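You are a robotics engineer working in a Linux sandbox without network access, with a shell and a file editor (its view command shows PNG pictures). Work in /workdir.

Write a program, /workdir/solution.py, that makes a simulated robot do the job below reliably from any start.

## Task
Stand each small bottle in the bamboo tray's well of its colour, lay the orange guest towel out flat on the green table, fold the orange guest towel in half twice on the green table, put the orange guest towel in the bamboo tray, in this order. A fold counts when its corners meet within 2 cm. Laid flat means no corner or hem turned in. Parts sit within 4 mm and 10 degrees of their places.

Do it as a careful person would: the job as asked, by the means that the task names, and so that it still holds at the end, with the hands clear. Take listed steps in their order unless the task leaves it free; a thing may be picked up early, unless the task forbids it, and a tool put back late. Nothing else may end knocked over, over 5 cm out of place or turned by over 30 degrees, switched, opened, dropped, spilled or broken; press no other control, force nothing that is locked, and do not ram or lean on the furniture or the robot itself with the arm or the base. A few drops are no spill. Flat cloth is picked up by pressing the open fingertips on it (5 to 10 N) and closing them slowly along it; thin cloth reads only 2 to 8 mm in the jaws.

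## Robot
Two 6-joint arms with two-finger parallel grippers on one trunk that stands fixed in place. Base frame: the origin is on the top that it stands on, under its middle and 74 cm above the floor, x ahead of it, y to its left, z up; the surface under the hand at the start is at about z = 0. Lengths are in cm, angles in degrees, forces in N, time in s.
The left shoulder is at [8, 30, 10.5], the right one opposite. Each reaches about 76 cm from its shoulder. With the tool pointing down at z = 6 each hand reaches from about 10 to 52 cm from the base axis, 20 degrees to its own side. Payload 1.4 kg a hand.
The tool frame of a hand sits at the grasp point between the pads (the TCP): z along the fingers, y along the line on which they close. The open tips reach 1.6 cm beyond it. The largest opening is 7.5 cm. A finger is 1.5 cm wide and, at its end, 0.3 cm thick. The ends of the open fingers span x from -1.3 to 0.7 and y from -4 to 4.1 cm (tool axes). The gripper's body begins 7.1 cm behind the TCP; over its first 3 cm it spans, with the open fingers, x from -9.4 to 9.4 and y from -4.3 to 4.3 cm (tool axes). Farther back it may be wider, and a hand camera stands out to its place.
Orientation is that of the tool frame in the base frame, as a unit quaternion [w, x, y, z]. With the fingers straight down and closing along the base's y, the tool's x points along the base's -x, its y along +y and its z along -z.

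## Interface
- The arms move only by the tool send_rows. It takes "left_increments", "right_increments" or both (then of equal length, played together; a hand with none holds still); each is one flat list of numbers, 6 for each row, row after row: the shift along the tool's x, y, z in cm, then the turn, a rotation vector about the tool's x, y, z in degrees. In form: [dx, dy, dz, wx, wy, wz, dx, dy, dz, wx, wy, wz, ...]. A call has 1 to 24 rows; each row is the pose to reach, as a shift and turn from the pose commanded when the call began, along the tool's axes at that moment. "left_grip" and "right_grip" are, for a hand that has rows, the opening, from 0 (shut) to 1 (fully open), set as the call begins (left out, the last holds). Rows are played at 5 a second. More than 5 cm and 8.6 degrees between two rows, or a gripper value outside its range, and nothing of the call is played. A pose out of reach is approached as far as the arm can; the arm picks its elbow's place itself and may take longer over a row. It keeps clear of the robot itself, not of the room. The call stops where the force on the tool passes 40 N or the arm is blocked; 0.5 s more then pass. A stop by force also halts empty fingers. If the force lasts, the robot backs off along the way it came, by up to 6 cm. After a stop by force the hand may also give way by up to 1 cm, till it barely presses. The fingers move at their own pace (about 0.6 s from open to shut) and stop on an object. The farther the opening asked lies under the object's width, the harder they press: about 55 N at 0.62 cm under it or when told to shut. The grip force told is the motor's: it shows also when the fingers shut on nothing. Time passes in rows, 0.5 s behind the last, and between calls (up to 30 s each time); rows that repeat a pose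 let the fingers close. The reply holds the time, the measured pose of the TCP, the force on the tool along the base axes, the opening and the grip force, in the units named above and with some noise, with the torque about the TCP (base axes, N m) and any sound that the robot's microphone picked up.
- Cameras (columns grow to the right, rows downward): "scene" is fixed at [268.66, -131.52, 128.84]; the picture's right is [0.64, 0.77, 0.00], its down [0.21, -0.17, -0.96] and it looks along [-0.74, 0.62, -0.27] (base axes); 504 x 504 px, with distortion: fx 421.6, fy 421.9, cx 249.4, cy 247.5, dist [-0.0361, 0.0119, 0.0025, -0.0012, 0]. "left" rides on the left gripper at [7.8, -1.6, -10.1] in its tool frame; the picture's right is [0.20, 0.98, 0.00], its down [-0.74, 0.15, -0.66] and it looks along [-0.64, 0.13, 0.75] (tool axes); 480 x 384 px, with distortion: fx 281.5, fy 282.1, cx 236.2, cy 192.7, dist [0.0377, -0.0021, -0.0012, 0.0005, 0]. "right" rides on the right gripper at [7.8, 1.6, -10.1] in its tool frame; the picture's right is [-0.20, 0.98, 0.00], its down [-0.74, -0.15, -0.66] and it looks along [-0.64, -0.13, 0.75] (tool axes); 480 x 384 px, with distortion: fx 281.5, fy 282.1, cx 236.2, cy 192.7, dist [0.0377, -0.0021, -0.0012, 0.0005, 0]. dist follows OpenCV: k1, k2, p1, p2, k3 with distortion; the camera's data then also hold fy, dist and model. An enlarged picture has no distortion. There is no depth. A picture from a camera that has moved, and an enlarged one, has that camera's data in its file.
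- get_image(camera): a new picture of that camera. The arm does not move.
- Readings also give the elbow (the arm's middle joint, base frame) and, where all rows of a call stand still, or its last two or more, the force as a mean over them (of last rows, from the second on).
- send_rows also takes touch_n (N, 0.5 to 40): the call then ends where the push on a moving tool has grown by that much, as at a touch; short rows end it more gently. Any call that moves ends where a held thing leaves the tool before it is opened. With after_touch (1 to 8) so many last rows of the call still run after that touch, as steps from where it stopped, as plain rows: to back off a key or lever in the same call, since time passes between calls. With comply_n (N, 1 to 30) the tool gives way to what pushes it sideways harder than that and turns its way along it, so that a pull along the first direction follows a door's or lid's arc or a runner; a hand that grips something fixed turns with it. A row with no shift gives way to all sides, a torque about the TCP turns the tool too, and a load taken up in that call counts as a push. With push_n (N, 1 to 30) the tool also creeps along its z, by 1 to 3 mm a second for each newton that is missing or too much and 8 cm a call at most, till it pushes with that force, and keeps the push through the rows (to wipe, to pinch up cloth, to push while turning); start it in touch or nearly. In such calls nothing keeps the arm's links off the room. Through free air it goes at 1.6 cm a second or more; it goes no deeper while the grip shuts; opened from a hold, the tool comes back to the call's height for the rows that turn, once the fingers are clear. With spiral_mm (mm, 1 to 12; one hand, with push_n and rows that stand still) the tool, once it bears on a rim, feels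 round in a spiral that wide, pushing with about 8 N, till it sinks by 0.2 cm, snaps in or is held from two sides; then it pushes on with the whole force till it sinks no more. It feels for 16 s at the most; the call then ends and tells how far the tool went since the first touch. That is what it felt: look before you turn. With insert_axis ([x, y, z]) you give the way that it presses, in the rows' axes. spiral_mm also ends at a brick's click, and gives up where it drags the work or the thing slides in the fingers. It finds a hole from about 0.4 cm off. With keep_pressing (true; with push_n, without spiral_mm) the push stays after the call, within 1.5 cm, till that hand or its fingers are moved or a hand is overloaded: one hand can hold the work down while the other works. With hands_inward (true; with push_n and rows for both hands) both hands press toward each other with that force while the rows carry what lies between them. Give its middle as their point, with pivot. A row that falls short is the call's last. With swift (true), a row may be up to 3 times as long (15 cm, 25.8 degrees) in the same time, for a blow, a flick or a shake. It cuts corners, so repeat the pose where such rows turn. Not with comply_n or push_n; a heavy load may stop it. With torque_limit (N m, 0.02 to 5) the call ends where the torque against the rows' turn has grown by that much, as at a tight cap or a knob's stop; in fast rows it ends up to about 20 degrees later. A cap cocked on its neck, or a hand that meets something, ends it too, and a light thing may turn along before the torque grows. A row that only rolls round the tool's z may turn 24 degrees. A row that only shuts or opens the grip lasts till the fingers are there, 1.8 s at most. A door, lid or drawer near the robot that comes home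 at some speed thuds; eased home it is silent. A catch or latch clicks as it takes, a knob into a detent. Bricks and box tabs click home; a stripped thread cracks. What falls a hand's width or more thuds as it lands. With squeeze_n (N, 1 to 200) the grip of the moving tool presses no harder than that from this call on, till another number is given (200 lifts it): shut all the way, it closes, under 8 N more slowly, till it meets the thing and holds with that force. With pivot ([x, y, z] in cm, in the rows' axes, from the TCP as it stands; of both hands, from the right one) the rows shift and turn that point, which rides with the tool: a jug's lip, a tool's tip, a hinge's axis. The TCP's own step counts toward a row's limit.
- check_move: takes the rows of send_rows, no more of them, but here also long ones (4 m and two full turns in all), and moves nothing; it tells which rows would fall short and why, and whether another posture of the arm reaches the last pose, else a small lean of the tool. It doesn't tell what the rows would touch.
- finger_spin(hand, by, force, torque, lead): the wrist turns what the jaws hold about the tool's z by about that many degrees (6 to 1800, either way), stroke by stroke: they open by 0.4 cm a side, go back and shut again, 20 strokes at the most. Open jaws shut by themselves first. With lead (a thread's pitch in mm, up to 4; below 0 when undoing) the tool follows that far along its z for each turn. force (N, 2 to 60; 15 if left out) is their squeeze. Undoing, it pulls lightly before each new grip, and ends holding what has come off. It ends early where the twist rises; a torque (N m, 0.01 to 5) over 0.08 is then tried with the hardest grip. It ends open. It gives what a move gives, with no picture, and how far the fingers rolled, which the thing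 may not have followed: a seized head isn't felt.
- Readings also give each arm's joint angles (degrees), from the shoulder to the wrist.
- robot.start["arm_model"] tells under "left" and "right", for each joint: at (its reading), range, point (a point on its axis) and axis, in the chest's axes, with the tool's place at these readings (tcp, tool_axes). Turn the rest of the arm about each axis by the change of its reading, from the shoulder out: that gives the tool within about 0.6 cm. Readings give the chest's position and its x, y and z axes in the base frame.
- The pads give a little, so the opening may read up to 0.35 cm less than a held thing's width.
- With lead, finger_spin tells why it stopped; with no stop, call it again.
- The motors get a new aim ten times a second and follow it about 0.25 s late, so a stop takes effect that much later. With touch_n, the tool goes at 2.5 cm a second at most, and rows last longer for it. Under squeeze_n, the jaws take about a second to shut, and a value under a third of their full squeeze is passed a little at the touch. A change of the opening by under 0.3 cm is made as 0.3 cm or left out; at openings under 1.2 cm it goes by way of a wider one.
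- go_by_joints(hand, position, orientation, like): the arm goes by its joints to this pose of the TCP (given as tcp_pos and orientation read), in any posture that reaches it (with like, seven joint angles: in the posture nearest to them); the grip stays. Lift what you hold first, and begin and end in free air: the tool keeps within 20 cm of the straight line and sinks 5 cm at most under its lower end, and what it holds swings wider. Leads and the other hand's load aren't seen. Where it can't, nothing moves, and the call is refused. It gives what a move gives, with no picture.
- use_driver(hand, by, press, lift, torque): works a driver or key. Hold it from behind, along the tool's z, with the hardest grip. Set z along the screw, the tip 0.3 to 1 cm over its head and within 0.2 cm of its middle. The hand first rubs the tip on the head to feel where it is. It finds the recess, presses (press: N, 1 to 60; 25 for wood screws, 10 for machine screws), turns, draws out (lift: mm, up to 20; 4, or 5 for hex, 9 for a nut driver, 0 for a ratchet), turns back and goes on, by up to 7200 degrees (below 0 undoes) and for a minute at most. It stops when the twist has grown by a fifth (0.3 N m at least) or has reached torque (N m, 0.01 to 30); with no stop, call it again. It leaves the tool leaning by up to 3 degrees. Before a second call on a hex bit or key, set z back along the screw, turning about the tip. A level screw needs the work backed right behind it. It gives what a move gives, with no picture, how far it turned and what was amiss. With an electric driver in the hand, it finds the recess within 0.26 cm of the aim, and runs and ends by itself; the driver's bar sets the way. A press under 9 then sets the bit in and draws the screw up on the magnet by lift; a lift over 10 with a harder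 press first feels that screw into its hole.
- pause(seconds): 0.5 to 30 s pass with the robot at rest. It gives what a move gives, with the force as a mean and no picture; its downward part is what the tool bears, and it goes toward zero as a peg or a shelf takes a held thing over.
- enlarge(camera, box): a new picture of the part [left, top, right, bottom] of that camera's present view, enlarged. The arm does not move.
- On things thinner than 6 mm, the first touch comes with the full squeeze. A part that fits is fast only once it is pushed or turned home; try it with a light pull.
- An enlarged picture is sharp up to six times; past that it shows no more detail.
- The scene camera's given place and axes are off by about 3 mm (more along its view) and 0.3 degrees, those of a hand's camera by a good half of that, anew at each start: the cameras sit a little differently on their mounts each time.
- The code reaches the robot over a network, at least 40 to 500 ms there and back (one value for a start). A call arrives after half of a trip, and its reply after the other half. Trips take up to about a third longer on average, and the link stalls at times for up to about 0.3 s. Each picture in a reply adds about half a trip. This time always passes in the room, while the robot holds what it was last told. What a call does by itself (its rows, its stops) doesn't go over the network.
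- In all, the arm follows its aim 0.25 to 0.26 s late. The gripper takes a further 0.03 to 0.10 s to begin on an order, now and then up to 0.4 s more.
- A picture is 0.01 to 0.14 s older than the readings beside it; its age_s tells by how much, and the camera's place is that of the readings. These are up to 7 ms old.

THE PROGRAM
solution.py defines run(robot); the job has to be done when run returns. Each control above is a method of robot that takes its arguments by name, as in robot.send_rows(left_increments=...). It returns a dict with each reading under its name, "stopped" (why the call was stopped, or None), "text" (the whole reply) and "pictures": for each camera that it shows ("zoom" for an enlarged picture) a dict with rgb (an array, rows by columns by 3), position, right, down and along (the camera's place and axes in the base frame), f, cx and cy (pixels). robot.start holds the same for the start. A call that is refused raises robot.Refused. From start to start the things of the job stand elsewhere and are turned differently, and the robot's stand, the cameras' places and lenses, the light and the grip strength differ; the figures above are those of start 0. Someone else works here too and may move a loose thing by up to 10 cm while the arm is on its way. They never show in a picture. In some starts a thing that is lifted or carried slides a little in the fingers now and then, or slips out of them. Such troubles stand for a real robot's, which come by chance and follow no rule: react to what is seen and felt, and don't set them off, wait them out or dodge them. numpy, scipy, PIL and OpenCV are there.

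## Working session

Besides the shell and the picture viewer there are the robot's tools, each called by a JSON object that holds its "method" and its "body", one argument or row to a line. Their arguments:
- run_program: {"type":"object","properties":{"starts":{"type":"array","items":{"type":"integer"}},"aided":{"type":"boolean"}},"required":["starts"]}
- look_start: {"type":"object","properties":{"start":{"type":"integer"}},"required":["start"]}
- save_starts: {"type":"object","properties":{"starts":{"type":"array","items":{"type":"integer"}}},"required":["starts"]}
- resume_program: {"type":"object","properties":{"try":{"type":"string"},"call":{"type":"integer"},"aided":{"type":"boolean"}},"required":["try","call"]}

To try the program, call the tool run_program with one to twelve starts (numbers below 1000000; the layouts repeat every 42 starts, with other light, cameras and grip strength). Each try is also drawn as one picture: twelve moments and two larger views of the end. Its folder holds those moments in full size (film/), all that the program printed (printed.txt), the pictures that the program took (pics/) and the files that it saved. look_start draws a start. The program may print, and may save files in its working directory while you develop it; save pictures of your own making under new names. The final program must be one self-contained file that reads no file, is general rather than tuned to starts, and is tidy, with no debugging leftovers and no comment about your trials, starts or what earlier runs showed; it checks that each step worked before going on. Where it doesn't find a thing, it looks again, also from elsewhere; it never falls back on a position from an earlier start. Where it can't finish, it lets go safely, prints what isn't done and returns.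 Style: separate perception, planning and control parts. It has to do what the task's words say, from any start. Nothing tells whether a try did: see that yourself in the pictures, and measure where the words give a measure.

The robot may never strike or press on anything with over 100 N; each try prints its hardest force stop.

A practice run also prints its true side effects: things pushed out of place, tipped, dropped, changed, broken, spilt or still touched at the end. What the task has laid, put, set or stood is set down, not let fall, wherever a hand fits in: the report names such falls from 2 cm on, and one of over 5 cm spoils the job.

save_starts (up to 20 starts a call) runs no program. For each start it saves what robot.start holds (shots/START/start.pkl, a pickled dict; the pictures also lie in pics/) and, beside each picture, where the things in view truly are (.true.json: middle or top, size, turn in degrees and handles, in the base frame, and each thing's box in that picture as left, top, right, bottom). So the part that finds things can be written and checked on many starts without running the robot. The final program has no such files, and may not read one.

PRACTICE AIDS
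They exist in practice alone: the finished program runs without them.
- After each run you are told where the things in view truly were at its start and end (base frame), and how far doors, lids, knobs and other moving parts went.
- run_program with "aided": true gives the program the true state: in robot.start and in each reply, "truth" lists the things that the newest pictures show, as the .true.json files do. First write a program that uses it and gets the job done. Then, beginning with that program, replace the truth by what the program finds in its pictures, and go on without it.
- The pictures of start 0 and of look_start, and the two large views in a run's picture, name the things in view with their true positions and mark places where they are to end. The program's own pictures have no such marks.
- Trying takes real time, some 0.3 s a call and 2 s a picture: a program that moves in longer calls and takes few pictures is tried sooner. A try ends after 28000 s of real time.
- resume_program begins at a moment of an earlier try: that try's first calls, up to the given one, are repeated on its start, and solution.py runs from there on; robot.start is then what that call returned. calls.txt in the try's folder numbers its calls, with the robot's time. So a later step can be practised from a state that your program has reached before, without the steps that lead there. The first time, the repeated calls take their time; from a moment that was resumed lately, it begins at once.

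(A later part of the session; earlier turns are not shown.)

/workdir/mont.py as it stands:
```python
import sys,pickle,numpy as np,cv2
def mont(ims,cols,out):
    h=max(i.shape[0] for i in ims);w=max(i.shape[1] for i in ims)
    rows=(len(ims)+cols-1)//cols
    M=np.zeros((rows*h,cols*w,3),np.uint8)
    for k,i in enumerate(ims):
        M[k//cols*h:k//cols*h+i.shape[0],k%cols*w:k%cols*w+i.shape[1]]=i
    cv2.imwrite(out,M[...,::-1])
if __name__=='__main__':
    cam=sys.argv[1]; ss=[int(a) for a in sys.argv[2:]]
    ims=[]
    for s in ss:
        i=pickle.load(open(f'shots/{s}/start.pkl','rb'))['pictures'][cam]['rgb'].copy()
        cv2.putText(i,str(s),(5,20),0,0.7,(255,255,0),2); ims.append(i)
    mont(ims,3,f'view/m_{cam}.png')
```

{"method": "run_program", "body": {
  "starts": [65,66,67,69,72,75,76,77,78,80,82,83],
  "aided": true
}}

```text
start 65: the program ran to its end; ended at 1402 s after 733 calls; force stops 0; side effects: none; picture: runs/065_start65/film.png
truly, at the start (base frame, cm): bamboo tray middle [34.7, 32.7, 1.3], turned 83.0 degrees; small hand cream bottle middle [34.0, -35.2, 4.3], turned 77.0 degrees; small bath foam bottle middle [41.6, -43.4, 4.3], turned 77.0 degrees; small shower gel bottle middle [40.0, -36.7, 4.3], turned 77.0 degrees; small sun lotion bottle middle [29.5, -40.6, 4.3], turned 77.0 degrees; small pillow mist bottle middle [35.6, -42.0, 4.3], turned 77.0 degrees; orange guest towel middle [35.5, -7.4, 2.0], its own corners [[32.7, -16.3, 0.3], [40.3, -4.3, 0.3], [44.2, 0.9, 2.8], [27.4, -15.0, 0.3]], 27% lying open; green table top [23.0, -5.0, 0.0], turned 90.0 degrees; bamboo tray top [37.4, 32.4, 0.6], turned 83.0 degrees; small grey tray middle [36.3, -39.0, 0.7], turned 77.0 degrees
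truly, at the end (base frame, cm): bamboo tray middle [34.7, 32.5, 1.3], turned 84.0 degrees; small hand cream bottle middle [20.0, 25.9, 4.5], turned 146.0 degrees; small bath foam bottle middle [20.4, 30.0, 4.5], turned 157.0 degrees; small shower gel bottle middle [20.9, 34.1, 4.5], turned 110.0 degrees; small sun lotion bottle middle [21.3, 38.2, 4.5], turned -173.0 degrees; small pillow mist bottle middle [21.8, 42.1, 4.5], turned -109.0 degrees; orange guest towel middle [38.0, 32.0, 1.8], its own corners [[46.2, 23.2, 0.9], [45.4, 22.6, 1.4], [45.8, 22.4, 1.9], [46.3, 23.7, 2.6]], 27% lying open; green table top [23.0, -5.0, 0.0], turned 90.0 degrees; bamboo tray top [37.4, 32.3, 0.6], turned 84.0 degrees; small grey tray middle [36.3, -39.0, 0.7], turned 77.0 degrees
STOPPED 133 stopped in row 9 (left hand): the held thing left the tool; the commanded pose is now the 
Trying again: the purple bottle did not get there.
bottles done 372 717.1
site [32.5  0. ] 0
  c2+0 c3+1 w 0.23 0.43 span 31.4 n476 t907 S0>0 0.8
  c2+2 c1+2 w 0.38 0.26 span 23.8 n513 t984 S0>1 0.99 sz [43.8 27.2] rag 0.5
  fold 4 w 0.26 0.26  n544 t1052 S1>2 0.52 sz [21.3 28.2] rag 1.1 at [39.  1.] 5 off (-0.3 -1.0) (1.1 -1.1) d 1.6
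  sb 1.3 STOPPED 552 stopped in row 3 (left hand): the held thing left the tool; the commanded pose is now the 
w 0.43  n569 t1099 S2>2 0.52 sz [21.6 28.1] rag 1.0 at [34. -0.] 29 off (-0.3 -1.0) (1.0 -1.1) d 1.5
  sb 1.5   fold 0 w 0.46 0.46  n608 t1170 S2>3 0.28 sz [21.7 14.7] rag 0.4 at [38. -6.] 27 off (-0.4 -0.9) (0.1 -1.5) (-0.8 0.3) d 2.1
  sb 2.2 w 0.23  n635 t1223 S3>3 0.28 sz [22.  14.7] rag 0.3 at [38. -6.] 25 off (-0.3 -0.9) (0.1 -1.4) (-0.7 -0.0) d 1.6
  sb 1.9 w 0.81  n671 t1292 S3>4 0.26 sz [22.8 15.7] rag 1.7 at [38. 33.] -16 off (-0.6 -0.7) (0.0 -1.1) (-0.6 0.4) d 1.7
  sb 2.3 w 0.43  n696 t1336 S4>4 0.26 sz [23.1 15.9] rag 2.0 at [38. 32.] -19 off (-0.6 -0.8) (0.0 -1.0) (-0.3 0.3) d 1.4
  sb 2.3 w 0.26  n721 t1380 S4>4 0.27 sz [23.1 15.3] rag 1.3 at [38. 33.] -18 off (-0.6 -0.8) (-0.1 -0.9) (-0.1 0.5) d 1.4
DONE 733 1402.0

start 66: the program ran to its end; ended at 1310 s after 639 calls; force stops 0; side effects: none; picture: runs/065_start66/film.png
truly, at the start (base frame, cm): bamboo tray middle [31.9, 24.1, 1.3], turned 78.0 degrees; small hand cream bottle middle [32.2, -32.1, 4.3], turned 102.0 degrees; small bath foam bottle middle [42.6, -36.2, 4.3], turned 102.0 degrees; small shower gel bottle middle [38.3, -30.8, 4.3], turned 102.0 degrees; small sun lotion bottle middle [30.4, -38.8, 4.3], turned 102.0 degrees; small pillow mist bottle middle [36.5, -37.5, 4.3], turned 102.0 degrees; orange guest towel middle [40.5, -7.4, 2.0], its own corners [[37.7, -16.3, 0.3], [45.3, -4.3, 0.3], [49.2, 0.9, 2.8], [32.4, -15.0, 0.3]], 27% lying open; green table top [28.0, -5.0, 0.0], turned 90.0 degrees; bamboo tray top [34.6, 23.5, 0.6], turned 78.0 degrees; small grey tray middle [35.9, -34.5, 0.7], turned 102.0 degrees
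truly, at the end (base frame, cm): bamboo tray middle [31.9, 24.2, 1.3], turned 78.0 degrees; small hand cream bottle middle [16.7, 19.1, 4.5], turned 177.0 degrees; small bath foam bottle middle [17.6, 23.1, 4.5], turned 162.0 degrees; small shower gel bottle middle [18.3, 27.1, 4.5], turned -143.0 degrees; small sun lotion bottle middle [19.2, 31.1, 4.5], turned -171.0 degrees; small pillow mist bottle middle [20.0, 34.9, 4.5], turned -123.0 degrees; orange guest towel middle [35.4, 23.3, 1.8], its own corners [[41.8, 13.0, 0.9], [41.1, 12.9, 1.3], [41.3, 12.4, 1.7], [42.9, 13.7, 3.0]], 27% lying open; green table top [28.0, -5.0, 0.0], turned 90.0 degrees; bamboo tray top [34.6, 23.6, 0.6], turned 78.0 degrees; small grey tray middle [35.9, -34.5, 0.7], turned 102.0 degrees
bottles done 290 597.4
site [37.5 -7. ] 0
  c2+0 c3+1 w 0.27 0.4 span 31.5 n383 t788 S0>0 0.81
  c2+1 c1+1 w 0.22 0.25 span 25.7 n425 t879 S0>1 1.0 sz [43.6 27.3] rag 0.6
  fold 11 w 0.26 0.25  n453 t943 S1>2 0.51 sz [21.4 28.6] rag 0.7 at [ 35. -10.] -0 off (-0.2 -0.9) (0.5 -1.1) d 1.2
  sb 0.0 w 0.61  n478 t994 S2>2 0.52 sz [21.7 28.3] rag 0.9 at [30. -9.] 22 off (-0.2 -0.9) (0.5 -1.1) d 1.2
  sb 0.0   fold 0 w 0.49 0.65  n515 t1069 S2>3 0.28 sz [21.9 14.8] rag 0.3 at [ 33. -16.] 22 off (-0.2 -0.8) (0.0 -1.8) (-0.3 0.3) d 2.2
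  sb 2.4 w 0.27  n540 t1114 S3>3 0.28 sz [22.5 14.8] rag 1.0 at [ 34. -16.] 20 off (-0.4 -0.7) (-0.1 -1.8) (0.2 0.6) d 2.4
  sb 0.0 w 0.87  n576 t1189 S3>4 0.26 sz [22.3 15.5] rag 0.9 at [35. 24.] -21 off (-0.6 -0.6) (-0.3 -1.2) (-0.0 1.3) d 2.5
  sb 3.4 w 0.38  n601 t1236 S4>4 0.27 sz [23.4 16.1] rag 1.4 at [36. 24.] -25 off (-0.5 -0.5) (-0.2 -1.0) (0.4 1.2) d 2.3
  sb 2.8 w 0.3  n626 t1281 S4>4 0.27 sz [23.9 15.2] rag 1.1 at [35. 24.] -28 off (-0.6 -0.4) (-0.2 -0.8) (0.6 1.1) d 2.1
DONE 639 1309.5

start 67: the program ran to its end; ended at 1625 s after 778 calls; force stops 0; side effects: none; picture: runs/065_start67/film.png
truly, at the start (base frame, cm): bamboo tray middle [35.8, 32.6, 1.3], turned 74.0 degrees; small hand cream bottle middle [40.7, -32.4, 4.3], turned 72.0 degrees; small bath foam bottle middle [47.7, -41.2, 4.3], turned 72.0 degrees; small shower gel bottle middle [46.6, -34.3, 4.3], turned 72.0 degrees; small sun lotion bottle middle [35.9, -37.4, 4.3], turned 72.0 degrees; small pillow mist bottle middle [41.8, -39.3, 4.3], turned 72.0 degrees; orange guest towel middle [40.5, -7.4, 2.0], its own corners [[37.7, -16.3, 0.3], [45.3, -4.3, 0.3], [49.2, 0.9, 2.8], [32.4, -15.0, 0.3]], 27% lying open; green table top [28.0, -5.0, 0.0], turned 90.0 degrees; bamboo tray top [38.4, 31.9, 0.6], turned 74.0 degrees; small grey tray middle [42.7, -36.3, 0.7], turned 72.0 degrees; sugar lumps carton middle [25.4, 33.9, -25.0], turned 90.0 degrees; butter shortbread carton middle [17.8, 33.9, -25.0], turned 90.0 degrees
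truly, at the end (base frame, cm): bamboo tray middle [35.8, 32.7, 1.3], turned 74.0 degrees; small hand cream bottle middle [20.2, 28.8, 4.5], turned 138.0 degrees; small bath foam bottle middle [21.3, 32.6, 4.5], turned 147.0 degrees; small shower gel bottle middle [22.4, 36.6, 4.5], turned 111.0 degrees; small sun lotion bottle middle [23.6, 40.5, 4.5], turned -176.0 degrees; small pillow mist bottle middle [24.8, 44.3, 4.5], turned -124.0 degrees; orange guest towel middle [39.6, 31.0, 1.8], its own corners [[46.8, 21.1, 1.5], [46.8, 22.2, 0.9], [48.0, 22.8, 4.3], [48.0, 21.3, 2.0]], 27% lying open; green table top [28.0, -5.0, 0.0], turned 90.0 degrees; bamboo tray top [38.3, 31.9, 0.6], turned 74.0 degrees; small grey tray middle [42.7, -36.3, 0.7], turned 72.0 degrees; sugar lumps carton middle [25.4, 33.9, -25.0], turned 90.0 degrees; butter shortbread carton middle [17.8, 33.9, -25.0], turned 90.0 degrees
bottles done 282 597.8
site [34.5  0. ] 0
  c2+6 c3+1 w 0.43 0.4 span 31.5 n387 t806 S0>0 0.76
  c2+7 c1+0 w 0.26 0.23 span 19.7 n433 t905 S0>0 0.67
  c3+1 c0+2 w 0.32 0.32 span 24.9 n475 t998 S0>0 0.93 sz [41.6 27.7] rag 4.4
  c2+0 c1+2 w 0.0 0.26 Trying again: the pinch did not take the towel.
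 n503 t1055 S0>0 0.92 sz [43.2 27.5] rag 3.0
  c3+1 c0+2 w 0.27 0.26 span 25.1 n546 t1151 S0>1 1.0 sz [44.  27.9] rag 0.4
  fold 5 w 0.27 0.26  n577 t1224 S1>2 0.51 sz [21.7 28.4] rag 1.2 at [41. -0.] -0 off (-0.2 -1.6) (-0.1 -2.5) d 2.5
  sb 1.4 w 0.79  n602 t1276 S2>2 0.52 sz [21.8 28.4] rag 0.5 at [33.  0.] 30 off (-0.2 -1.6) (-0.2 -2.4) d 2.4
  sb 1.7   fold 0 w 0.26 0.36 Trying again: the pinch did not take the towel.
 n637 t1346 S2>2 0.52 sz [21.8 27.9] rag 0.7 at [33.  0.] 30 off (0.6 -27.3) (0.3 -28.7) (0.2 -1.6) d 28.7
  fold 0 w 0.42 0.38  n676 t1420 S2>3 0.28 sz [22.1 14.6] rag 0.4 at [37. -5.] 27 off (-0.1 -1.5) (0.1 -2.1) (-0.2 0.4) d 2.5
  sb 1.8 w 0.79  n712 t1496 S3>4 0.27 sz [23.  14.4] rag 0.9 at [40. 32.] -14 off (0.2 -1.1) (0.7 -1.6) (0.5 0.3) d 1.9
  sb 2.2 w 0.49  n737 t1544 S4>4 0.27 sz [23.1 14.7] rag 0.6 at [40. 31.] -15 off (0.3 -1.1) (1.3 -0.8) (0.7 1.0) d 2.1
  sb 2.4 w 0.4  n765 t1598 S4>4 0.27 sz [23.4 14.4] rag 0.9 at [40. 31.] -18 off (0.3 -1.0) (1.4 -0.5) (1.0 0.9) d 2.1
DONE 778 1625.1

start 69: the program did not end by itself; ended at 632 s after 301 calls; force stops 0; side effects: none; picture: runs/065_start69/film.png
truly, at the start (base frame, cm): bamboo tray middle [34.9, 39.5, 1.3], turned 81.0 degrees; small hand cream bottle middle [35.7, -29.8, 4.3], turned 85.0 degrees; small bath foam bottle middle [44.4, -36.8, 4.3], turned 85.0 degrees; small shower gel bottle middle [41.9, -30.3, 4.3], turned 85.0 degrees; small sun lotion bottle middle [32.1, -35.7, 4.3], turned 85.0 degrees; small pillow mist bottle middle [38.3, -36.2, 4.3], turned 85.0 degrees; orange guest towel middle [40.5, -2.4, 2.0], its own corners [[37.7, -11.3, 0.3], [45.3, 0.7, 0.3], [49.2, 5.9, 2.8], [32.4, -10.0, 0.3]], 27% lying open; bamboo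 tray top [37.5, 39.1, 0.6], turned 81.0 degrees; small grey tray middle [38.5, -33.1, 0.7], turned 85.0 degrees; rosehip tea tin middle [25.4, 31.0, -26.6], turned 90.0 degrees
truly, at the end (base frame, cm): bamboo tray middle [34.9, 39.5, 1.3], turned 81.0 degrees; small hand cream bottle middle [19.9, 33.8, 4.5], turned 151.0 degrees; small shower gel bottle middle [21.2, 41.9, 4.5], turned 120.0 degrees; small sun lotion bottle middle [21.9, 45.9, 4.5], turned -175.0 degrees; small pillow mist bottle middle [22.7, 49.8, 4.5], turned -110.0 degrees; orange guest towel middle [40.5, -2.4, 2.0], its own corners [[37.7, -11.3, 0.3], [45.3, 0.7, 0.3], [49.2, 5.9, 2.8], [32.4, -10.0, 0.3]], 27% lying open; bamboo tray top [37.5, 39.1, 0.6], turned 81.0 degrees; small grey tray middle [38.5, -33.1, 0.7], turned 85.0 degrees
bottles done 291 615.5

start 72: the program ran to its end; ended at 1487 s after 750 calls; force stops 0; side effects: none; picture: runs/065_start72/film.png
truly, at the start (base frame, cm): bamboo tray middle [38.0, 32.4, 1.3], turned 92.0 degrees; small hand cream bottle middle [30.8, -37.2, 4.3], turned 103.0 degrees; small shower gel bottle middle [36.8, -35.8, 4.3], turned 103.0 degrees; small sun lotion bottle middle [29.2, -43.9, 4.3], turned 103.0 degrees; orange guest towel middle [35.5, -7.4, 2.0], its own corners [[32.7, -16.3, 0.3], [40.3, -4.3, 0.3], [44.2, 0.9, 2.8], [27.4, -15.0, 0.3]], 27% lying open; green table top [23.0, -5.0, 0.0], turned 90.0 degrees; bamboo tray top [40.7, 32.4, 0.6], turned 92.0 degrees; small grey tray middle [34.5, -39.5, 0.7], turned 103.0 degrees; sugar lumps carton middle [20.4, 33.9, -25.0], turned 90.0 degrees
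truly, at the end (base frame, cm): bamboo tray middle [37.7, 33.0, 1.3], turned 90.0 degrees; small hand cream bottle middle [23.9, 24.7, 4.5], turned -171.0 degrees; small bath foam bottle middle [23.9, 28.7, 4.5], turned -168.0 degrees; small shower gel bottle middle [23.8, 32.9, 4.5], turned -136.0 degrees; small sun lotion bottle middle [23.8, 37.0, 4.5], turned -162.0 degrees; small pillow mist bottle middle [23.7, 41.0, 4.5], turned -136.0 degrees; orange guest towel middle [42.0, 33.8, 1.8], its own corners [[52.2, 27.2, 1.3], [52.3, 28.1, 0.9], [52.4, 29.0, 4.1], [52.6, 26.8, 1.8]], 26% lying open; green table top [23.0, -5.0, 0.0], turned 90.0 degrees; bamboo tray top [40.4, 33.0, 0.6], turned 90.0 degrees; small grey tray middle [34.5, -39.5, 0.7], turned 103.0 degrees; sugar lumps carton middle [20.4, 33.9, -25.0], turned 90.0 degrees
Trying again: the purple bottle does not go into its well.
bottles done 364 726.3
site [33.  0.] 0
  c2+1 c3+2 w 0.26 0.42 span 31.7 n469 t919 S0>0 0.76
  c2+1 c1+1 w 0.23 0.27 span 26.3 n510 t1004 S0>0 0.93 sz [40.4 27.6] rag 1.0
  c3+1 c0+2 w 0.29 0.33 span 25.0 n549 t1088 S0>1 1.0 sz [43.7 27.7] rag 0.3
  fold 3 w 0.29 0.23  n579 t1164 S1>2 0.52 sz [21.5 28.3] rag 0.5 at [41.  1.] -1 off (-0.2 -1.3) (0.0 -1.9) d 1.9
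  sb 0.9 w 0.73  n604 t1211 S2>2 0.52 sz [21.7 28.2] rag 0.6 at [31.  1.] 30 off (-0.2 -1.3) (-0.0 -1.8) d 1.8
  sb 1.0   fold 0 w 0.45 0.85  n648 t1285 S2>3 0.28 sz [22.  14.8] rag 1.2 at [35. -4.] 33 off (-0.2 -1.1) (0.1 -1.5) (-0.3 0.7) d 2.2
  sb 2.0 w 0.83  n687 t1368 S3>4 0.26 sz [22.4 15. ] rag 0.7 at [42. 34.] 1 off (-0.2 -0.9) (0.2 -1.3) (-0.2 0.6) d 1.9
  sb 2.2 w 0.26  n712 t1412 S4>4 0.26 sz [22.8 14.8] rag 0.8 at [42. 34.] 2 off (-0.2 -0.9) (0.2 -1.3) (-0.1 0.7) d 2.0
  sb 2.3 w 0.45  n737 t1456 S4>4 0.26 sz [22.9 14.8] rag 0.7 at [42. 34.] 1 off (-0.1 -0.9) (0.3 -1.3) (0.1 0.9) d 2.2
DONE 750 1487.4

start 75: the program ran to its end; ended at 1483 s after 733 calls; force stops 0; side effects: none; picture: runs/065_start75/film.png
truly, at the start (base frame, cm): bamboo tray middle [31.8, 22.4, 1.3], turned 83.0 degrees; small hand cream bottle middle [38.4, -35.5, 4.3], turned 71.0 degrees; small bath foam bottle middle [45.2, -44.4, 4.3], turned 71.0 degrees; small shower gel bottle middle [44.3, -37.5, 4.3], turned 71.0 degrees; small sun lotion bottle middle [33.5, -40.3, 4.3], turned 71.0 degrees; small pillow mist bottle middle [39.3, -42.4, 4.3], turned 71.0 degrees; orange guest towel middle [40.5, -12.4, 2.0], its own corners [[37.7, -21.3, 0.3], [45.3, -9.3, 0.3], [49.2, -4.1, 2.8], [32.4, -20.0, 0.3]], 27% lying open; green table top [28.0, -10.0, 0.0], turned 90.0 degrees; bamboo tray top [34.5, 22.1, 0.6], turned 83.0 degrees; small grey tray middle [40.3, -39.4, 0.7], turned 71.0 degrees
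truly, at the end (base frame, cm): bamboo tray middle [31.8, 22.4, 1.3], turned 83.0 degrees; small hand cream bottle middle [17.1, 16.1, 4.5], turned 146.0 degrees; small bath foam bottle middle [17.5, 20.1, 4.5], turned 155.0 degrees; small shower gel bottle middle [18.0, 24.2, 4.5], turned 120.0 degrees; small sun lotion bottle middle [18.5, 28.3, 4.5], turned -154.0 degrees; small pillow mist bottle middle [19.0, 32.3, 4.5], turned -125.0 degrees; orange guest towel middle [35.5, 20.8, 1.8], its own corners [[43.4, 11.9, 0.9], [43.1, 11.4, 1.3], [43.3, 11.4, 1.9], [44.7, 12.7, 2.6]], 28% lying open; green table top [28.0, -10.0, 0.0], turned 90.0 degrees; bamboo tray top [34.5, 22.1, 0.6], turned 83.0 degrees; small grey tray middle [40.3, -39.4, 0.7], turned 71.0 degrees
bottles done 278 571.1
site [37.5 -7.5] 0
  c2+6 c3+1 w 0.46 0.43 span 31.6 n365 t744 S0>0 0.72
  c2+5 c1+1 w 0.4 0.3 span 18.6 n401 t827 S0>0 0.59
  c3+2 c0+2 w 0.33 0.33 span 19.4 n438 t911 S0>0 0.8
  c2+1 c1+2 w 0.23 0.26 span 26.4 n482 t1002 S0>1 1.0 sz [43.2 27.7] rag 0.4
  fold 13 w 0.26 0.26  n513 t1069 S1>2 0.52 sz [21.6 28.3] rag 0.7 at [ 34. -10.] 1 off (-0.1 -1.2) (0.3 -1.4) d 1.4
  sb 1.3 w 0.43  n541 t1121 S2>2 0.52 sz [21.8 27.9] rag 0.6 at [ 30. -11.] 20 off (-0.2 -1.1) (0.3 -1.4) d 1.4
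  sb 1.3   fold 0 w 0.43 0.43  n582 t1197 S2>3 0.28 sz [22.  14.5] rag 0.3 at [ 33. -17.] 20 off (-0.1 -1.0) (-0.0 -1.9) (-0.5 0.4) d 2.3
  sb 2.5 w 0.43  n607 t1241 S3>3 0.28 sz [22.3 14.6] rag 0.5 at [ 33. -17.] 20 off (-0.0 -0.9) (0.0 -1.7) (-0.6 0.7) d 2.5
  sb 3.2 w 0.4  n632 t1286 S3>3 0.28 sz [22.7 14.4] rag 1.3 at [ 34. -17.] 17 off (-0.2 -1.0) (-0.1 -1.6) (0.1 0.5) d 2.0
w 0.76  n670 t1365 S3>4 0.27 sz [23.  15.1] rag 1.6 at [35. 22.] -12 off (-0.1 -0.5) (0.2 -1.0) (0.5 1.8) d 2.8
  sb 3.6 w 0.49  n695 t1411 S4>4 0.28 sz [23.6 15.3] rag 1.0 at [35. 21.] -16 off (-0.1 -0.7) (0.1 -1.0) (0.7 1.5) d 2.6
  sb 3.7 w 0.33  n720 t1457 S4>4 0.28 sz [23.8 14.4] rag 1.1 at [36. 21.] -17 off (-0.1 -0.6) (0.0 -0.5) (1.0 1.1) d 2.1
DONE 733 1483.0

start 76: the program ran to its end; ended at 1346 s after 658 calls; force stops 0; side effects: none; picture: runs/065_start76/film.png
truly, at the start (base frame, cm): bamboo tray middle [32.2, 39.7, 1.3], turned 89.0 degrees; small hand cream bottle middle [44.5, -14.7, 4.3], turned 58.0 degrees; small bath foam bottle middle [49.0, -24.9, 4.3], turned 58.0 degrees; small shower gel bottle middle [49.7, -18.0, 4.3], turned 58.0 degrees; small sun lotion bottle middle [38.5, -18.3, 4.3], turned 58.0 degrees; small pillow mist bottle middle [43.8, -21.6, 4.3], turned 58.0 degrees; orange guest towel middle [40.5, 12.6, 2.0], its own corners [[37.7, 3.7, 0.3], [45.3, 15.7, 0.3], [49.2, 20.9, 2.8], [32.4, 5.0, 0.3]], 27% lying open; bamboo tray top [34.9, 39.7, 0.6], turned 89.0 degrees; small grey tray middle [45.4, -19.0, 0.7], turned 58.0 degrees
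truly, at the end (base frame, cm): bamboo tray middle [32.3, 39.5, 1.3], turned 90.0 degrees; small hand cream bottle middle [18.3, 31.4, 4.5], turned 97.0 degrees; small bath foam bottle middle [18.3, 35.6, 4.5], turned 108.0 degrees; small shower gel bottle middle [18.4, 39.6, 4.5], turned 103.0 degrees; small sun lotion bottle middle [18.5, 43.8, 4.5], turned 93.0 degrees; small pillow mist bottle middle [18.5, 47.8, 4.5], turned -116.0 degrees; orange guest towel middle [35.6, 39.3, 1.8], its own corners [[45.0, 30.7, 1.8], [44.6, 32.4, 3.0], [45.3, 31.9, 0.9], [44.8, 31.5, 1.3]], 26% lying open; green table top [28.0, 15.0, 0.0], turned 90.0 degrees; bamboo tray top [35.0, 39.5, 0.6], turned 90.0 degrees; small grey tray middle [45.4, -19.0, 0.7], turned 58.0 degrees
bottles done 289 589.0
site [38.   7.5] 0
  c1+11 c0+4 w 0.48 0.33 span 31.5 n376 t758 S0>0 0.38
  c1+2 c0+5 w 0.36 0.39 span 31.4 n430 t869 S0>0 0.64
  c1+1 c2+1 w 0.27 0.24 span 25.6 n469 t953 S0>0 0.86
  c0+2 c3+2 w 0.24 0.42 span 25.4 n508 t1036 S0>1 1.0 sz [43.3 27.4] rag 0.7
  fold 8 w 0.24 0.27  n539 t1103 S1>2 0.51 sz [20.8 28.2] rag 1.4 at [40.  3.] 0 off (-0.5 -0.8) (0.4 -1.0) d 1.1
  sb 0.7 w 0.75  n566 t1163 S2>2 0.52 sz [21.1 28.1] rag 0.5 at [32.  4.] 34 off (-0.4 -0.8) (0.2 -0.9) d 0.9
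  sb 0.6   fold 0 w 0.42 0.48  n608 t1242 S2>3 0.27 sz [22.  14.7] rag 0.6 at [36. -1.] 35 off (-0.3 -0.5) (-0.0 -1.1) (-0.9 0.5) d 1.8
  sb 2.0 w 0.81  n646 t1324 S3>4 0.26 sz [22.8 15. ] rag 1.1 at [35. 40.] -7 off (-0.4 -0.5) (-0.1 -1.2) (-0.8 0.4) d 1.7
  sb 1.6 DONE 658 1346.0

start 77: the program ran to its end; ended at 1264 s after 695 calls; force stops 0; side effects: none; picture: runs/065_start77/film.png
truly, at the start (base frame, cm): bamboo tray middle [36.4, 38.7, 1.3], turned 96.0 degrees; small hand cream bottle middle [39.0, -20.7, 4.3], turned 72.0 degrees; small bath foam bottle middle [45.8, -29.5, 4.3], turned 72.0 degrees; small shower gel bottle middle [44.8, -22.7, 4.3], turned 72.0 degrees; small sun lotion bottle middle [34.1, -25.6, 4.3], turned 72.0 degrees; small pillow mist bottle middle [40.0, -27.6, 4.3], turned 72.0 degrees; orange guest towel middle [35.5, 2.6, 2.0], its own corners [[32.7, -6.3, 0.3], [40.3, 5.7, 0.3], [44.2, 10.9, 2.8], [27.4, -5.0, 0.3]], 27% lying open; bamboo tray top [39.1, 38.9, 0.6], turned 96.0 degrees; small grey tray middle [40.9, -24.6, 0.7], turned 72.0 degrees; rosehip tea tin middle [20.4, 36.0, -26.6], turned 90.0 degrees; sugar lumps carton middle [20.4, 43.9, -25.0], turned 90.0 degrees
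truly, at the end (base frame, cm): bamboo tray middle [36.4, 38.7, 1.3], turned 96.0 degrees; small hand cream bottle middle [23.5, 29.1, 4.5], turned 128.0 degrees; small bath foam bottle middle [23.0, 33.3, 4.5], turned 157.0 degrees; small shower gel bottle middle [22.6, 37.3, 4.5], turned 127.0 degrees; small sun lotion bottle middle [22.3, 41.4, 4.5], turned -148.0 degrees; small pillow mist bottle middle [21.8, 45.5, 4.5], turned -112.0 degrees; orange guest towel middle [39.9, 38.7, 1.8], its own corners [[49.4, 31.3, 0.9], [49.2, 30.9, 1.4], [49.5, 30.7, 2.0], [49.9, 32.3, 2.9]], 27% lying open; green table top [23.0, 5.0, 0.0], turned 90.0 degrees; bamboo tray top [39.1, 38.9, 0.6], turned 96.0 degrees; small grey tray middle [40.9, -24.6, 0.7], turned 72.0 degrees; sugar lumps carton middle [20.4, 43.9, -25.0], turned 90.0 degrees
STOPPED 255 stopped in row 16 (right hand): the held thing left the tool; the commanded pose is now th
Trying again: the pink bottle did not get there.
bottles done 347 651.3
site [33.5  0.5] 0
  c2+1 c3+1 w 0.34 0.42 span 31.5 n446 t826 S0>0 0.74
  c2+2 c1+1 w 0.34 0.23 span 23.5 n483 t899 S0>1 1.0 sz [43.5 27.7] rag 0.6
  fold 3 w 0.25 0.26  n520 t968 S1>2 0.52 sz [21.5 28.3] rag 0.4 at [41.  0.] 5 off (0.1 -0.6) (0.0 -0.9) d 0.9
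  sb 1.0 w 0.73  n545 t1010 S2>2 0.52 sz [21.7 28.2] rag 0.5 at [30.  2.] 36 off (0.2 -0.6) (0.1 -0.8) d 0.8
  sb 1.2   fold 0 w 0.43 0.61  n588 t1074 S2>3 0.28 sz [22.6 14.6] rag 0.5 at [35. -3.] 37 off (0.1 -0.6) (0.4 -0.8) (0.5 1.5) d 2.3
  sb 2.7 w 0.34  n613 t1113 S3>3 0.28 sz [23.  14.6] rag 1.2 at [35. -4.] 34 off (0.0 -0.5) (0.4 -0.6) (0.9 1.2) d 1.9
  sb 2.1 w 0.83  n650 t1184 S3>4 0.26 sz [22.8 15.2] rag 0.7 at [40. 39.] -1 off (-0.1 -0.3) (0.2 -0.6) (0.4 1.4) d 2.0
  sb 2.6 w 0.36  n682 t1236 S4>4 0.27 sz [22.8 15.1] rag 0.8 at [40. 39.] -6 off (-0.2 -0.4) (0.2 -0.6) (0.4 1.0) d 1.6
  sb 1.8 DONE 695 1263.5

start 78: the program ran to its end; ended at 1547 s after 750 calls; force stops 0; side effects: none; picture: runs/065_start78/film.png
truly, at the start (base frame, cm): bamboo tray middle [38.6, 23.0, 1.3], turned 81.0 degrees; small hand cream bottle middle [42.9, -42.8, 4.3], turned 56.0 degrees; small bath foam bottle middle [47.1, -53.1, 4.3], turned 56.0 degrees; small shower gel bottle middle [48.0, -46.2, 4.3], turned 56.0 degrees; small sun lotion bottle middle [36.8, -46.2, 4.3], turned 56.0 degrees; small pillow mist bottle middle [42.0, -49.6, 4.3], turned 56.0 degrees; orange guest towel middle [40.5, -17.4, 2.0], its own corners [[37.7, -26.3, 0.3], [45.3, -14.3, 0.3], [49.2, -9.1, 2.8], [32.4, -25.0, 0.3]], 27% lying open; green table top [28.0, -15.0, 0.0], turned 90.0 degrees; bamboo tray top [41.2, 22.6, 0.6], turned 81.0 degrees; small grey tray middle [43.7, -47.1, 0.7], turned 56.0 degrees
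truly, at the end (base frame, cm): bamboo tray middle [38.6, 23.1, 1.3], turned 81.0 degrees; small hand cream bottle middle [23.6, 17.3, 4.5], turned 147.0 degrees; small bath foam bottle middle [24.1, 21.3, 4.5], turned 74.0 degrees; small shower gel bottle middle [24.9, 25.4, 4.5], turned 105.0 degrees; small sun lotion bottle middle [25.5, 29.4, 4.5], turned -169.0 degrees; small pillow mist bottle middle [26.3, 33.4, 4.5], turned -148.0 degrees; orange guest towel middle [42.7, 22.8, 1.8], its own corners [[50.6, 14.0, 0.9], [50.3, 13.6, 1.4], [50.4, 12.9, 1.9], [51.9, 14.6, 2.5]], 27% lying open; green table top [28.0, -15.0, 0.0], turned 90.0 degrees; bamboo tray top [41.2, 22.6, 0.6], turned 81.0 degrees; small grey tray middle [43.7, -47.1, 0.7], turned 56.0 degrees
bottles done 288 595.5
site [37.5 -7.5] 0
  c2+2 c3+1 w 0.19 0.43 span 31.6 n384 t788 S0>0 0.74
  c2+4 c1+1 w 0.31 0.25 span 20.9 n419 t868 S0>0 0.73
  c3+1 c0+1 w 0.25 0.31 span 25.5 n461 t960 S0>0 0.97 sz [42.7 27. ] rag 1.2
  c2+1 c1+1 w 0.22 0.31 span 25.5 n500 t1044 S0>1 1.0 sz [42.9 27.7] rag 0.4
  fold 12 w 0.25 0.25  n531 t1114 S1>2 0.53 sz [21.7 28.3] rag 0.8 at [ 35. -12.] 1 off (0.2 -0.6) (0.5 -1.1) d 1.2
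  sb 0.8 w 0.68  n556 t1164 S2>2 0.52 sz [21.4 28. ] rag 0.6 at [ 30. -11.] 24 off (0.2 -0.6) (0.4 -1.1) d 1.1
  sb 1.2   fold 0 w 0.43 0.59  n595 t1238 S2>3 0.28 sz [22.1 15. ] rag 0.4 at [ 33. -17.] 24 off (0.3 -0.7) (0.3 -2.0) (-0.2 0.7) d 2.8
  sb 3.1 w 0.53  n620 t1283 S3>3 0.28 sz [21.9 15.1] rag 0.7 at [ 34. -17.] 22 off (0.2 -0.6) (0.3 -1.9) (0.4 0.4) d 2.2
  sb 2.6 w 0.47  n648 t1333 S3>3 0.28 sz [22.3 14.9] rag 0.8 at [ 34. -18.] 21 off (0.1 -0.6) (0.5 -1.6) (0.8 0.7) d 2.3
w 0.84  n686 t1418 S3>4 0.26 sz [22.6 15.1] rag 1.1 at [42. 23.] -15 off (-0.1 -0.4) (0.1 -1.1) (0.6 1.1) d 2.3
  sb 2.7 w 0.25  n711 t1466 S4>4 0.27 sz [23.5 15. ] rag 1.1 at [43. 23.] -15 off (-0.2 -0.5) (0.1 -1.1) (1.0 0.7) d 2.0
  sb 2.6 w 0.25  n736 t1512 S4>4 0.27 sz [23.8 14.7] rag 1.5 at [43. 23.] -16 off (-0.2 -0.5) (0.1 -1.1) (1.1 0.9) d 2.3
DONE 750 1547.2

start 80: the program ran to its end; ended at 2216 s after 1066 calls; force stops 0; side effects: none; picture: runs/065_start80/film.png
truly, at the start (base frame, cm): bamboo tray middle [36.8, 44.3, 1.3], turned 101.0 degrees; small hand cream bottle middle [39.6, -14.3, 4.3], turned 99.0 degrees; small bath foam bottle middle [49.8, -19.0, 4.3], turned 99.0 degrees; small shower gel bottle middle [45.7, -13.4, 4.3], turned 99.0 degrees; small sun lotion bottle middle [37.5, -20.9, 4.3], turned 99.0 degrees; small pillow mist bottle middle [43.6, -20.0, 4.3], turned 99.0 degrees; orange guest towel middle [40.5, 12.6, 2.0], its own corners [[37.7, 3.7, 0.3], [45.3, 15.7, 0.3], [49.2, 20.9, 2.8], [32.4, 5.0, 0.3]], 27% lying open; bamboo tray top [39.4, 44.9, 0.6], turned 101.0 degrees; small grey tray middle [43.2, -16.9, 0.7], turned 99.0 degrees; apricot jam pot middle [25.4, 38.1, -28.2], turned 90.0 degrees
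truly, at the end (base frame, cm): bamboo tray middle [36.8, 44.4, 1.3], turned 101.0 degrees; small hand cream bottle middle [24.6, 33.8, 4.5], turned 154.0 degrees; orange guest towel middle [26.2, 8.6, 2.2], its own corners [[34.0, -2.2, 0.4], [29.6, 8.5, 5.3], [29.6, 13.7, 0.3], [34.2, 6.8, 0.4]], 23% lying open; green table top [28.0, 15.0, 0.0], turned 90.0 degrees; bamboo tray top [39.4, 44.9, 0.6], turned 101.0 degrees; small grey tray middle [43.2, -16.9, 0.7], turned 99.0 degrees
bottles done 286 642.9
site [38.   7.5] 0
  c2+6 c3+3 w 0.44 0.78 span 31.5 n401 t852 S0>0 0.58
  c2+6 c1+1 w 0.0 0.33 Trying again: the pinch did not take the towel.
 n435 t919 S0>0 0.6
  c2+7 c0+6 w 0.26 0.52 span 31.6 n493 t1034 S0>0 0.44
  c2+5 c1+0 w 0.26 0.22 span 15.1 n529 t1118 S0>0 0.67
  c3+1 c0+1 w 0.48 0.0 Trying again: the pinch did not take the towel.
 n563 t1183 S0>0 0.66
  c3+1 c0+1 w 0.33 0.0 Trying again: the pinch did not take the towel.
 n591 t1238 S0>0 0.66
  c2+9 c1+9 w 0.63 0.41 span 18.8 n627 t1317 S0>0 0.5
  SHAKE  c1+7 STOPPED 636 stopped in row 2 (left hand): the held thing left the tool; the commanded pose is now the 
w 0.81  n666 t1395 S0>0 0.25
  c2+1 c3+4 w 0.37 0.26 span 32.1 n722 t1509 S0>0 0.44
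  c2+2 c0+9 w 0.3 0.44 span 31.6 n774 t1614 S0>0 0.47
  c0+3 c3+2 w 0.48 0.3 span 25.8 n816 t1705 S0>0 0.85
  c1+1 c2+0 w 0.22 0.18 STOPPED 826 stopped in row 5 (right hand): the held thing left the tool; the commanded pose is now the
Trying again: the towel has slipped from the fingers.
 n847 t1771 S0>0 0.64
  c1+15 c2+9 w 0.48 0.3 span 28.8 n895 t1874 S0>0 0.6
  c1+11 c2+4 w 0.44 0.3 span 30.3 n956 t1992 S0>0 0.61
  c2+1 c3+11 w 0.22 0.3 STOPPED 980 stopped in row 1 (left hand): the held thing left the tool; the commanded pose is now the 
Trying again: the towel has slipped from the fingers.
 n1006 t2091 S0>0 0.46
  SHAKE  c1+1 STOPPED 1015 stopped in row 2 (left hand): the held thing left the tool; the commanded pose is now the 
w 0.74  n1036 t2157 S0>0 0.22
  c2+13 c0+7 w 0.0 0.44 Trying again: the pinch did not take the towel.
 n1066 t2216 S0>0 0.23
FAILED 1066 Setback('the towel does not come to lie as it should') ['run:2814', 'run:2262']

start 82: the program ran to its end; ended at 1711 s after 807 calls; force stops 0; side effects: none; picture: runs/065_start82/film.png
truly, at the start (base frame, cm): bamboo tray middle [38.2, 36.4, 1.3], turned 102.0 degrees; small hand cream bottle middle [35.4, -32.6, 4.3], turned 67.0 degrees; small bath foam bottle middle [41.5, -42.0, 4.3], turned 67.0 degrees; small shower gel bottle middle [41.1, -35.1, 4.3], turned 67.0 degrees; small pillow mist bottle middle [35.8, -39.6, 4.3], turned 67.0 degrees; orange guest towel middle [40.5, -7.4, 2.0], its own corners [[37.7, -16.3, 0.3], [45.3, -4.3, 0.3], [49.2, 0.9, 2.8], [32.4, -15.0, 0.3]], 27% lying open; green table top [28.0, -5.0, 0.0], turned 90.0 degrees; bamboo tray top [40.8, 36.9, 0.6], turned 102.0 degrees; small grey tray middle [37.0, -36.7, 0.7], turned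 67.0 degrees; sugar lumps carton middle [25.4, 33.9, -25.0], turned 90.0 degrees; butter shortbread carton middle [17.8, 33.9, -25.0], turned 90.0 degrees
truly, at the end (base frame, cm): bamboo tray middle [38.2, 36.4, 1.3], turned 102.0 degrees; small hand cream bottle middle [26.4, 25.5, 4.5], turned 157.0 degrees; small bath foam bottle middle [25.4, 29.4, 4.5], turned 164.0 degrees; small shower gel bottle middle [24.5, 33.5, 4.5], turned 95.0 degrees; small sun lotion bottle middle [23.7, 37.5, 4.5], turned -153.0 degrees; small pillow mist bottle middle [22.8, 41.4, 4.5], turned -133.0 degrees; orange guest towel middle [42.2, 36.5, 1.8], its own corners [[52.8, 31.6, 0.9], [53.0, 30.7, 1.4], [53.3, 30.4, 1.9], [53.3, 31.8, 2.8]], 27% lying open; green table top [28.0, -5.0, 0.0], turned 90.0 degrees; bamboo tray top [40.8, 37.0, 0.6], turned 102.0 degrees; small grey tray middle [37.0, -36.7, 0.7], turned 67.0 degrees; sugar lumps carton middle [25.4, 33.9, -25.0], turned 90.0 degrees; butter shortbread carton middle [17.8, 33.9, -25.0], turned 90.0 degrees
STOPPED 184 stopped in row 19 (right hand): the held thing left the tool; the commanded pose is now th
Trying again: the blue bottle did not get there.
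STOPPED 294 stopped in row 12 (right hand): the held thing left the tool; the commanded pose is now th
Trying again: the green bottle did not get there.
bottles done 452 954.6
site [34.5  0. ] 0
  c2+1 c3+6 w 0.26 0.26 span 31.1 n546 t1148 S0>0 0.67
  c2+1 c1+1 w 0.26 0.26 span 24.7 n583 t1232 S0>1 1.0 sz [43.4 27.6] rag 0.5
  fold 6 w 0.26 0.26  n611 t1299 S1>2 0.53 sz [21.1 28.2] rag 0.6 at [39. -4.] -2 off (0.2 -0.8) (0.7 -1.3) d 1.5
  sb 1.1 w 0.49  n636 t1350 S2>2 0.52 sz [21.5 28.4] rag 0.7 at [32. -3.] 27 off (0.2 -0.9) (0.8 -1.2) d 1.4
  sb 1.1   fold 0 w 0.49 0.63  n674 t1422 S2>3 0.28 sz [21.9 14.7] rag 0.5 at [35. -9.] 26 off (0.1 -0.8) (0.2 -1.7) (-0.3 0.4) d 2.1
  sb 2.5 w 0.23  n704 t1488 S3>3 0.28 sz [22.  14.6] rag 0.7 at [35. -9.] 23 off (0.1 -0.9) (0.3 -1.6) (-0.2 0.4) d 2.1
  sb 2.7 w 0.26  n731 t1545 S3>3 0.28 sz [22.2 14.7] rag 0.9 at [36. -9.] 21 off (0.2 -0.9) (0.3 -1.5) (0.2 0.0) d 1.5
w 0.86  n769 t1630 S3>4 0.26 sz [22.8 14.8] rag 0.9 at [41. 37.] 10 off (0.1 -0.9) (0.3 -1.3) (0.5 0.4) d 1.7
  sb 2.9 w 0.59  n794 t1678 S4>4 0.27 sz [23.6 15. ] rag 1.0 at [42. 36.] 7 off (0.1 -0.9) (0.4 -1.3) (0.5 0.1) d 1.4
  sb 2.1 DONE 807 1710.9

start 83: the program ran to its end; ended at 1394 s after 680 calls; force stops 0; side effects: none; picture: runs/065_start83/film.png
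truly, at the start (base frame, cm): bamboo tray middle [29.5, 50.2, 1.3], turned 108.0 degrees; small hand cream bottle middle [35.7, -18.1, 4.3], turned 104.0 degrees; small bath foam bottle middle [46.2, -22.0, 4.3], turned 104.0 degrees; small shower gel bottle middle [41.8, -16.7, 4.3], turned 104.0 degrees; small sun lotion bottle middle [34.2, -24.9, 4.3], turned 104.0 degrees; small pillow mist bottle middle [40.2, -23.4, 4.3], turned 104.0 degrees; orange guest towel middle [40.5, 12.6, 2.0], its own corners [[37.7, 3.7, 0.3], [45.3, 15.7, 0.3], [49.2, 20.9, 2.8], [32.4, 5.0, 0.3]], 27% lying open; green table top [28.0, 15.0, 0.0], turned 90.0 degrees; bamboo tray top [32.1, 51.0, 0.6], turned 108.0 degrees; small grey tray middle [39.5, -20.4, 0.7], turned 104.0 degrees
truly, at the end (base frame, cm): bamboo tray middle [29.5, 50.2, 1.3], turned 108.0 degrees; small hand cream bottle middle [18.9, 38.2, 4.5], turned 173.0 degrees; small bath foam bottle middle [17.7, 42.0, 4.5], turned -169.0 degrees; small shower gel bottle middle [16.3, 46.1, 4.5], turned 153.0 degrees; small sun lotion bottle middle [15.1, 49.9, 4.5], turned -131.0 degrees; small pillow mist bottle middle [13.8, 53.8, 4.5], turned -81.0 degrees; orange guest towel middle [33.3, 51.1, 1.8], its own corners [[44.7, 46.7, 0.9], [43.8, 46.4, 1.5], [44.8, 46.4, 2.0], [45.1, 48.3, 2.0]], 27% lying open; green table top [28.0, 15.0, 0.0], turned 90.0 degrees; bamboo tray top [32.1, 51.0, 0.6], turned 108.0 degrees; small grey tray middle [39.5, -20.4, 0.7], turned 104.0 degrees
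bottles done 287 595.5
site [37.   5.5] 0
  c2+1 c3+1 w 0.42 0.44 span 31.5 n384 t782 S0>0 0.82
  c2+1 c1+0 w 0.27 0.23 span 23.9 n421 t864 S0>1 1.0 sz [43.6 27.5] rag 0.4
  fold 7 w 0.25 0.21  n449 t930 S1>2 0.52 sz [21.4 28.3] rag 0.6 at [41.  4.] -4 off (-0.7 -0.1) (0.2 -1.3) d 1.3
  sb 1.0 w 0.55  n474 t980 S2>2 0.51 sz [21.6 27.9] rag 0.6 at [30.  5.] 34 off (-0.7 -0.1) (-0.2 -0.7) d 0.7
  sb 0.0   fold 0 w 0.61 0.44  n512 t1052 S2>3 0.28 sz [22.7 14.2] rag 1.1 at [34.  0.] 33 off (-0.8 -0.3) (0.1 -0.7) (0.6 1.4) d 2.2
  sb 2.4 w 0.27  n537 t1100 S3>3 0.28 sz [22.8 14.2] rag 1.3 at [35. -0.] 33 off (-0.9 -0.3) (0.5 1.7) (0.2 -0.7) d 2.4
  sb 2.8 w 0.32  n562 t1148 S3>3 0.29 sz [23.1 14.4] rag 1.5 at [35.  0.] 32 off (0.7 1.8) (-0.8 -0.2) (0.2 -0.6) d 2.5
w 0.86  n602 t1239 S3>4 0.27 sz [23.5 15. ] rag 2.3 at [33. 52.] 15 off (-1.0 -0.0) (0.5 2.3) (-0.0 -0.5) d 2.9
  sb 3.2 w 0.38  n630 t1290 S4>4 0.27 sz [24.3 14.9] rag 2.2 at [33. 51.] 15 off (-0.9 -0.1) (0.5 1.8) (-0.0 -0.4) d 2.4
  sb 3.3 w 0.29  n667 t1368 S4>4 0.27 sz [24. 15.] rag 0.9 at [34. 51.] 13 off (-0.9 -0.1) (0.0 -0.3) (0.7 1.5) d 2.3
DONE 680 1394.0
```

```bash
cd /workdir; ls runs/065_start69; tail -12 runs/065_start69/calls.txt | cut -c1-200; cat runs/065_start69/printed.txt; ls -la runs/065_start69/pics | tail -8; ls -la runs/065_start69/ runs/065_start65/ | head -30; free -m; df -h /workdir
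```

```text
calls.txt
film
film.png
pics
printed.txt
solution.py
state.pkl
290 611.9 s send_rows
291 615.5 s send_rows
292 619.6 s send_rows
293 620.5 s send_rows
294 620.7 s get_image
295 623.1 s send_rows
296 624.1 s send_rows
297 624.3 s get_image
298 626.8 s send_rows
299 627.8 s send_rows
300 628.0 s get_image
301 631.8 s send_rows
bottles done 291 615.5
-rw-r--r-- 1 agent agent    277 Jan  1  1970 334_left.json
-rw-r--r-- 1 agent agent 233126 Jan  1  1970 334_left.png
-rw-r--r-- 1 agent agent    276 Jan  1  1970 340_left.json
-rw-r--r-- 1 agent agent 219060 Jan  1  1970 340_left.png
-rw-r--r-- 1 agent agent    274 Jan  1  1970 343_left.json
-rw-r--r-- 1 agent agent 221864 Jan  1  1970 343_left.png
-rw-r--r-- 1 agent agent    277 Jan  1  1970 346_left.json
-rw-r--r-- 1 agent agent 235558 Jan  1  1970 346_left.png
runs/065_start65/:
total 87608
drwxr-xr-x   4 agent agent     4096 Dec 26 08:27 .
drwxr-xr-x 176 agent agent     4096 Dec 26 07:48 ..
-rw-r--r--   1 agent agent    16154 Jan  1  1970 calls.txt
drwxr-xr-x   2 agent agent     4096 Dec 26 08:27 film
-rw-r--r--   1 agent agent  1251712 Jan  1  1970 film.png
-rw-r--r--   1 agent agent 87364905 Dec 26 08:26 log.pkl
drwxr-xr-x   2 agent agent    12288 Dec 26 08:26 pics
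-rw-r--r--   1 agent agent     1293 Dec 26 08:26 printed.txt
-rw-r--r--   1 agent agent   147300 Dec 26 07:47 solution.py
-rw-r--r--   1 agent agent     1208 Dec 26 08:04 state.pkl
-rw-r--r--   1 agent agent   886110 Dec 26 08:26 trace.pkl

runs/065_start69/:
total 1000
drwxr-xr-x   4 agent agent   4096 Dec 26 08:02 .
drwxr-xr-x 176 agent agent   4096 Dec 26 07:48 ..
-rw-r--r--   1 agent agent   6458 Jan  1  1970 calls.txt
drwxr-xr-x   2 agent agent   4096 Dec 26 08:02 film
-rw-r--r--   1 agent agent 841146 Jan  1  1970 film.png
drwxr-xr-x   2 agent agent   4096 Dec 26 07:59 pics
-rw-r--r--   1 agent agent     23 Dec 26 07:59 printed.txt
-rw-r--r--   1 agent agent 147300 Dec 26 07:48 solution.py
-rw-r--r--   1 agent agent   1208 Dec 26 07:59 state.pkl
               total        used        free      shared  buff/cache   available
Mem:            3984         388        3227          13         612        3595
Swap:              0           0           0
Filesystem      Size  Used Avail Use% Mounted on
/dev/vda        252G   13G   69G  16% /
```

```bash
cd /workdir && export OMP_NUM_THREADS=1; python - <<'EOF'
import glob,cv2
from mont import mont
fs=sorted(glob.glob('runs/065_start80/pics/o_*.png'),key=lambda f:int(f.split('_')[-1][:-4]))
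ims=[]
for f in fs:
    im=cv2.resize(cv2.imread(f),(330,330),interpolation=cv2.INTER_AREA)[...,::-1].copy();cv2.putText(im,f.split('_')[-1][:-4],(3,14),0,.5,(255,255,255),1);ims.append(im)
mont(ims,6,'view/m.png')
EOF
```

```text
(no output)
```

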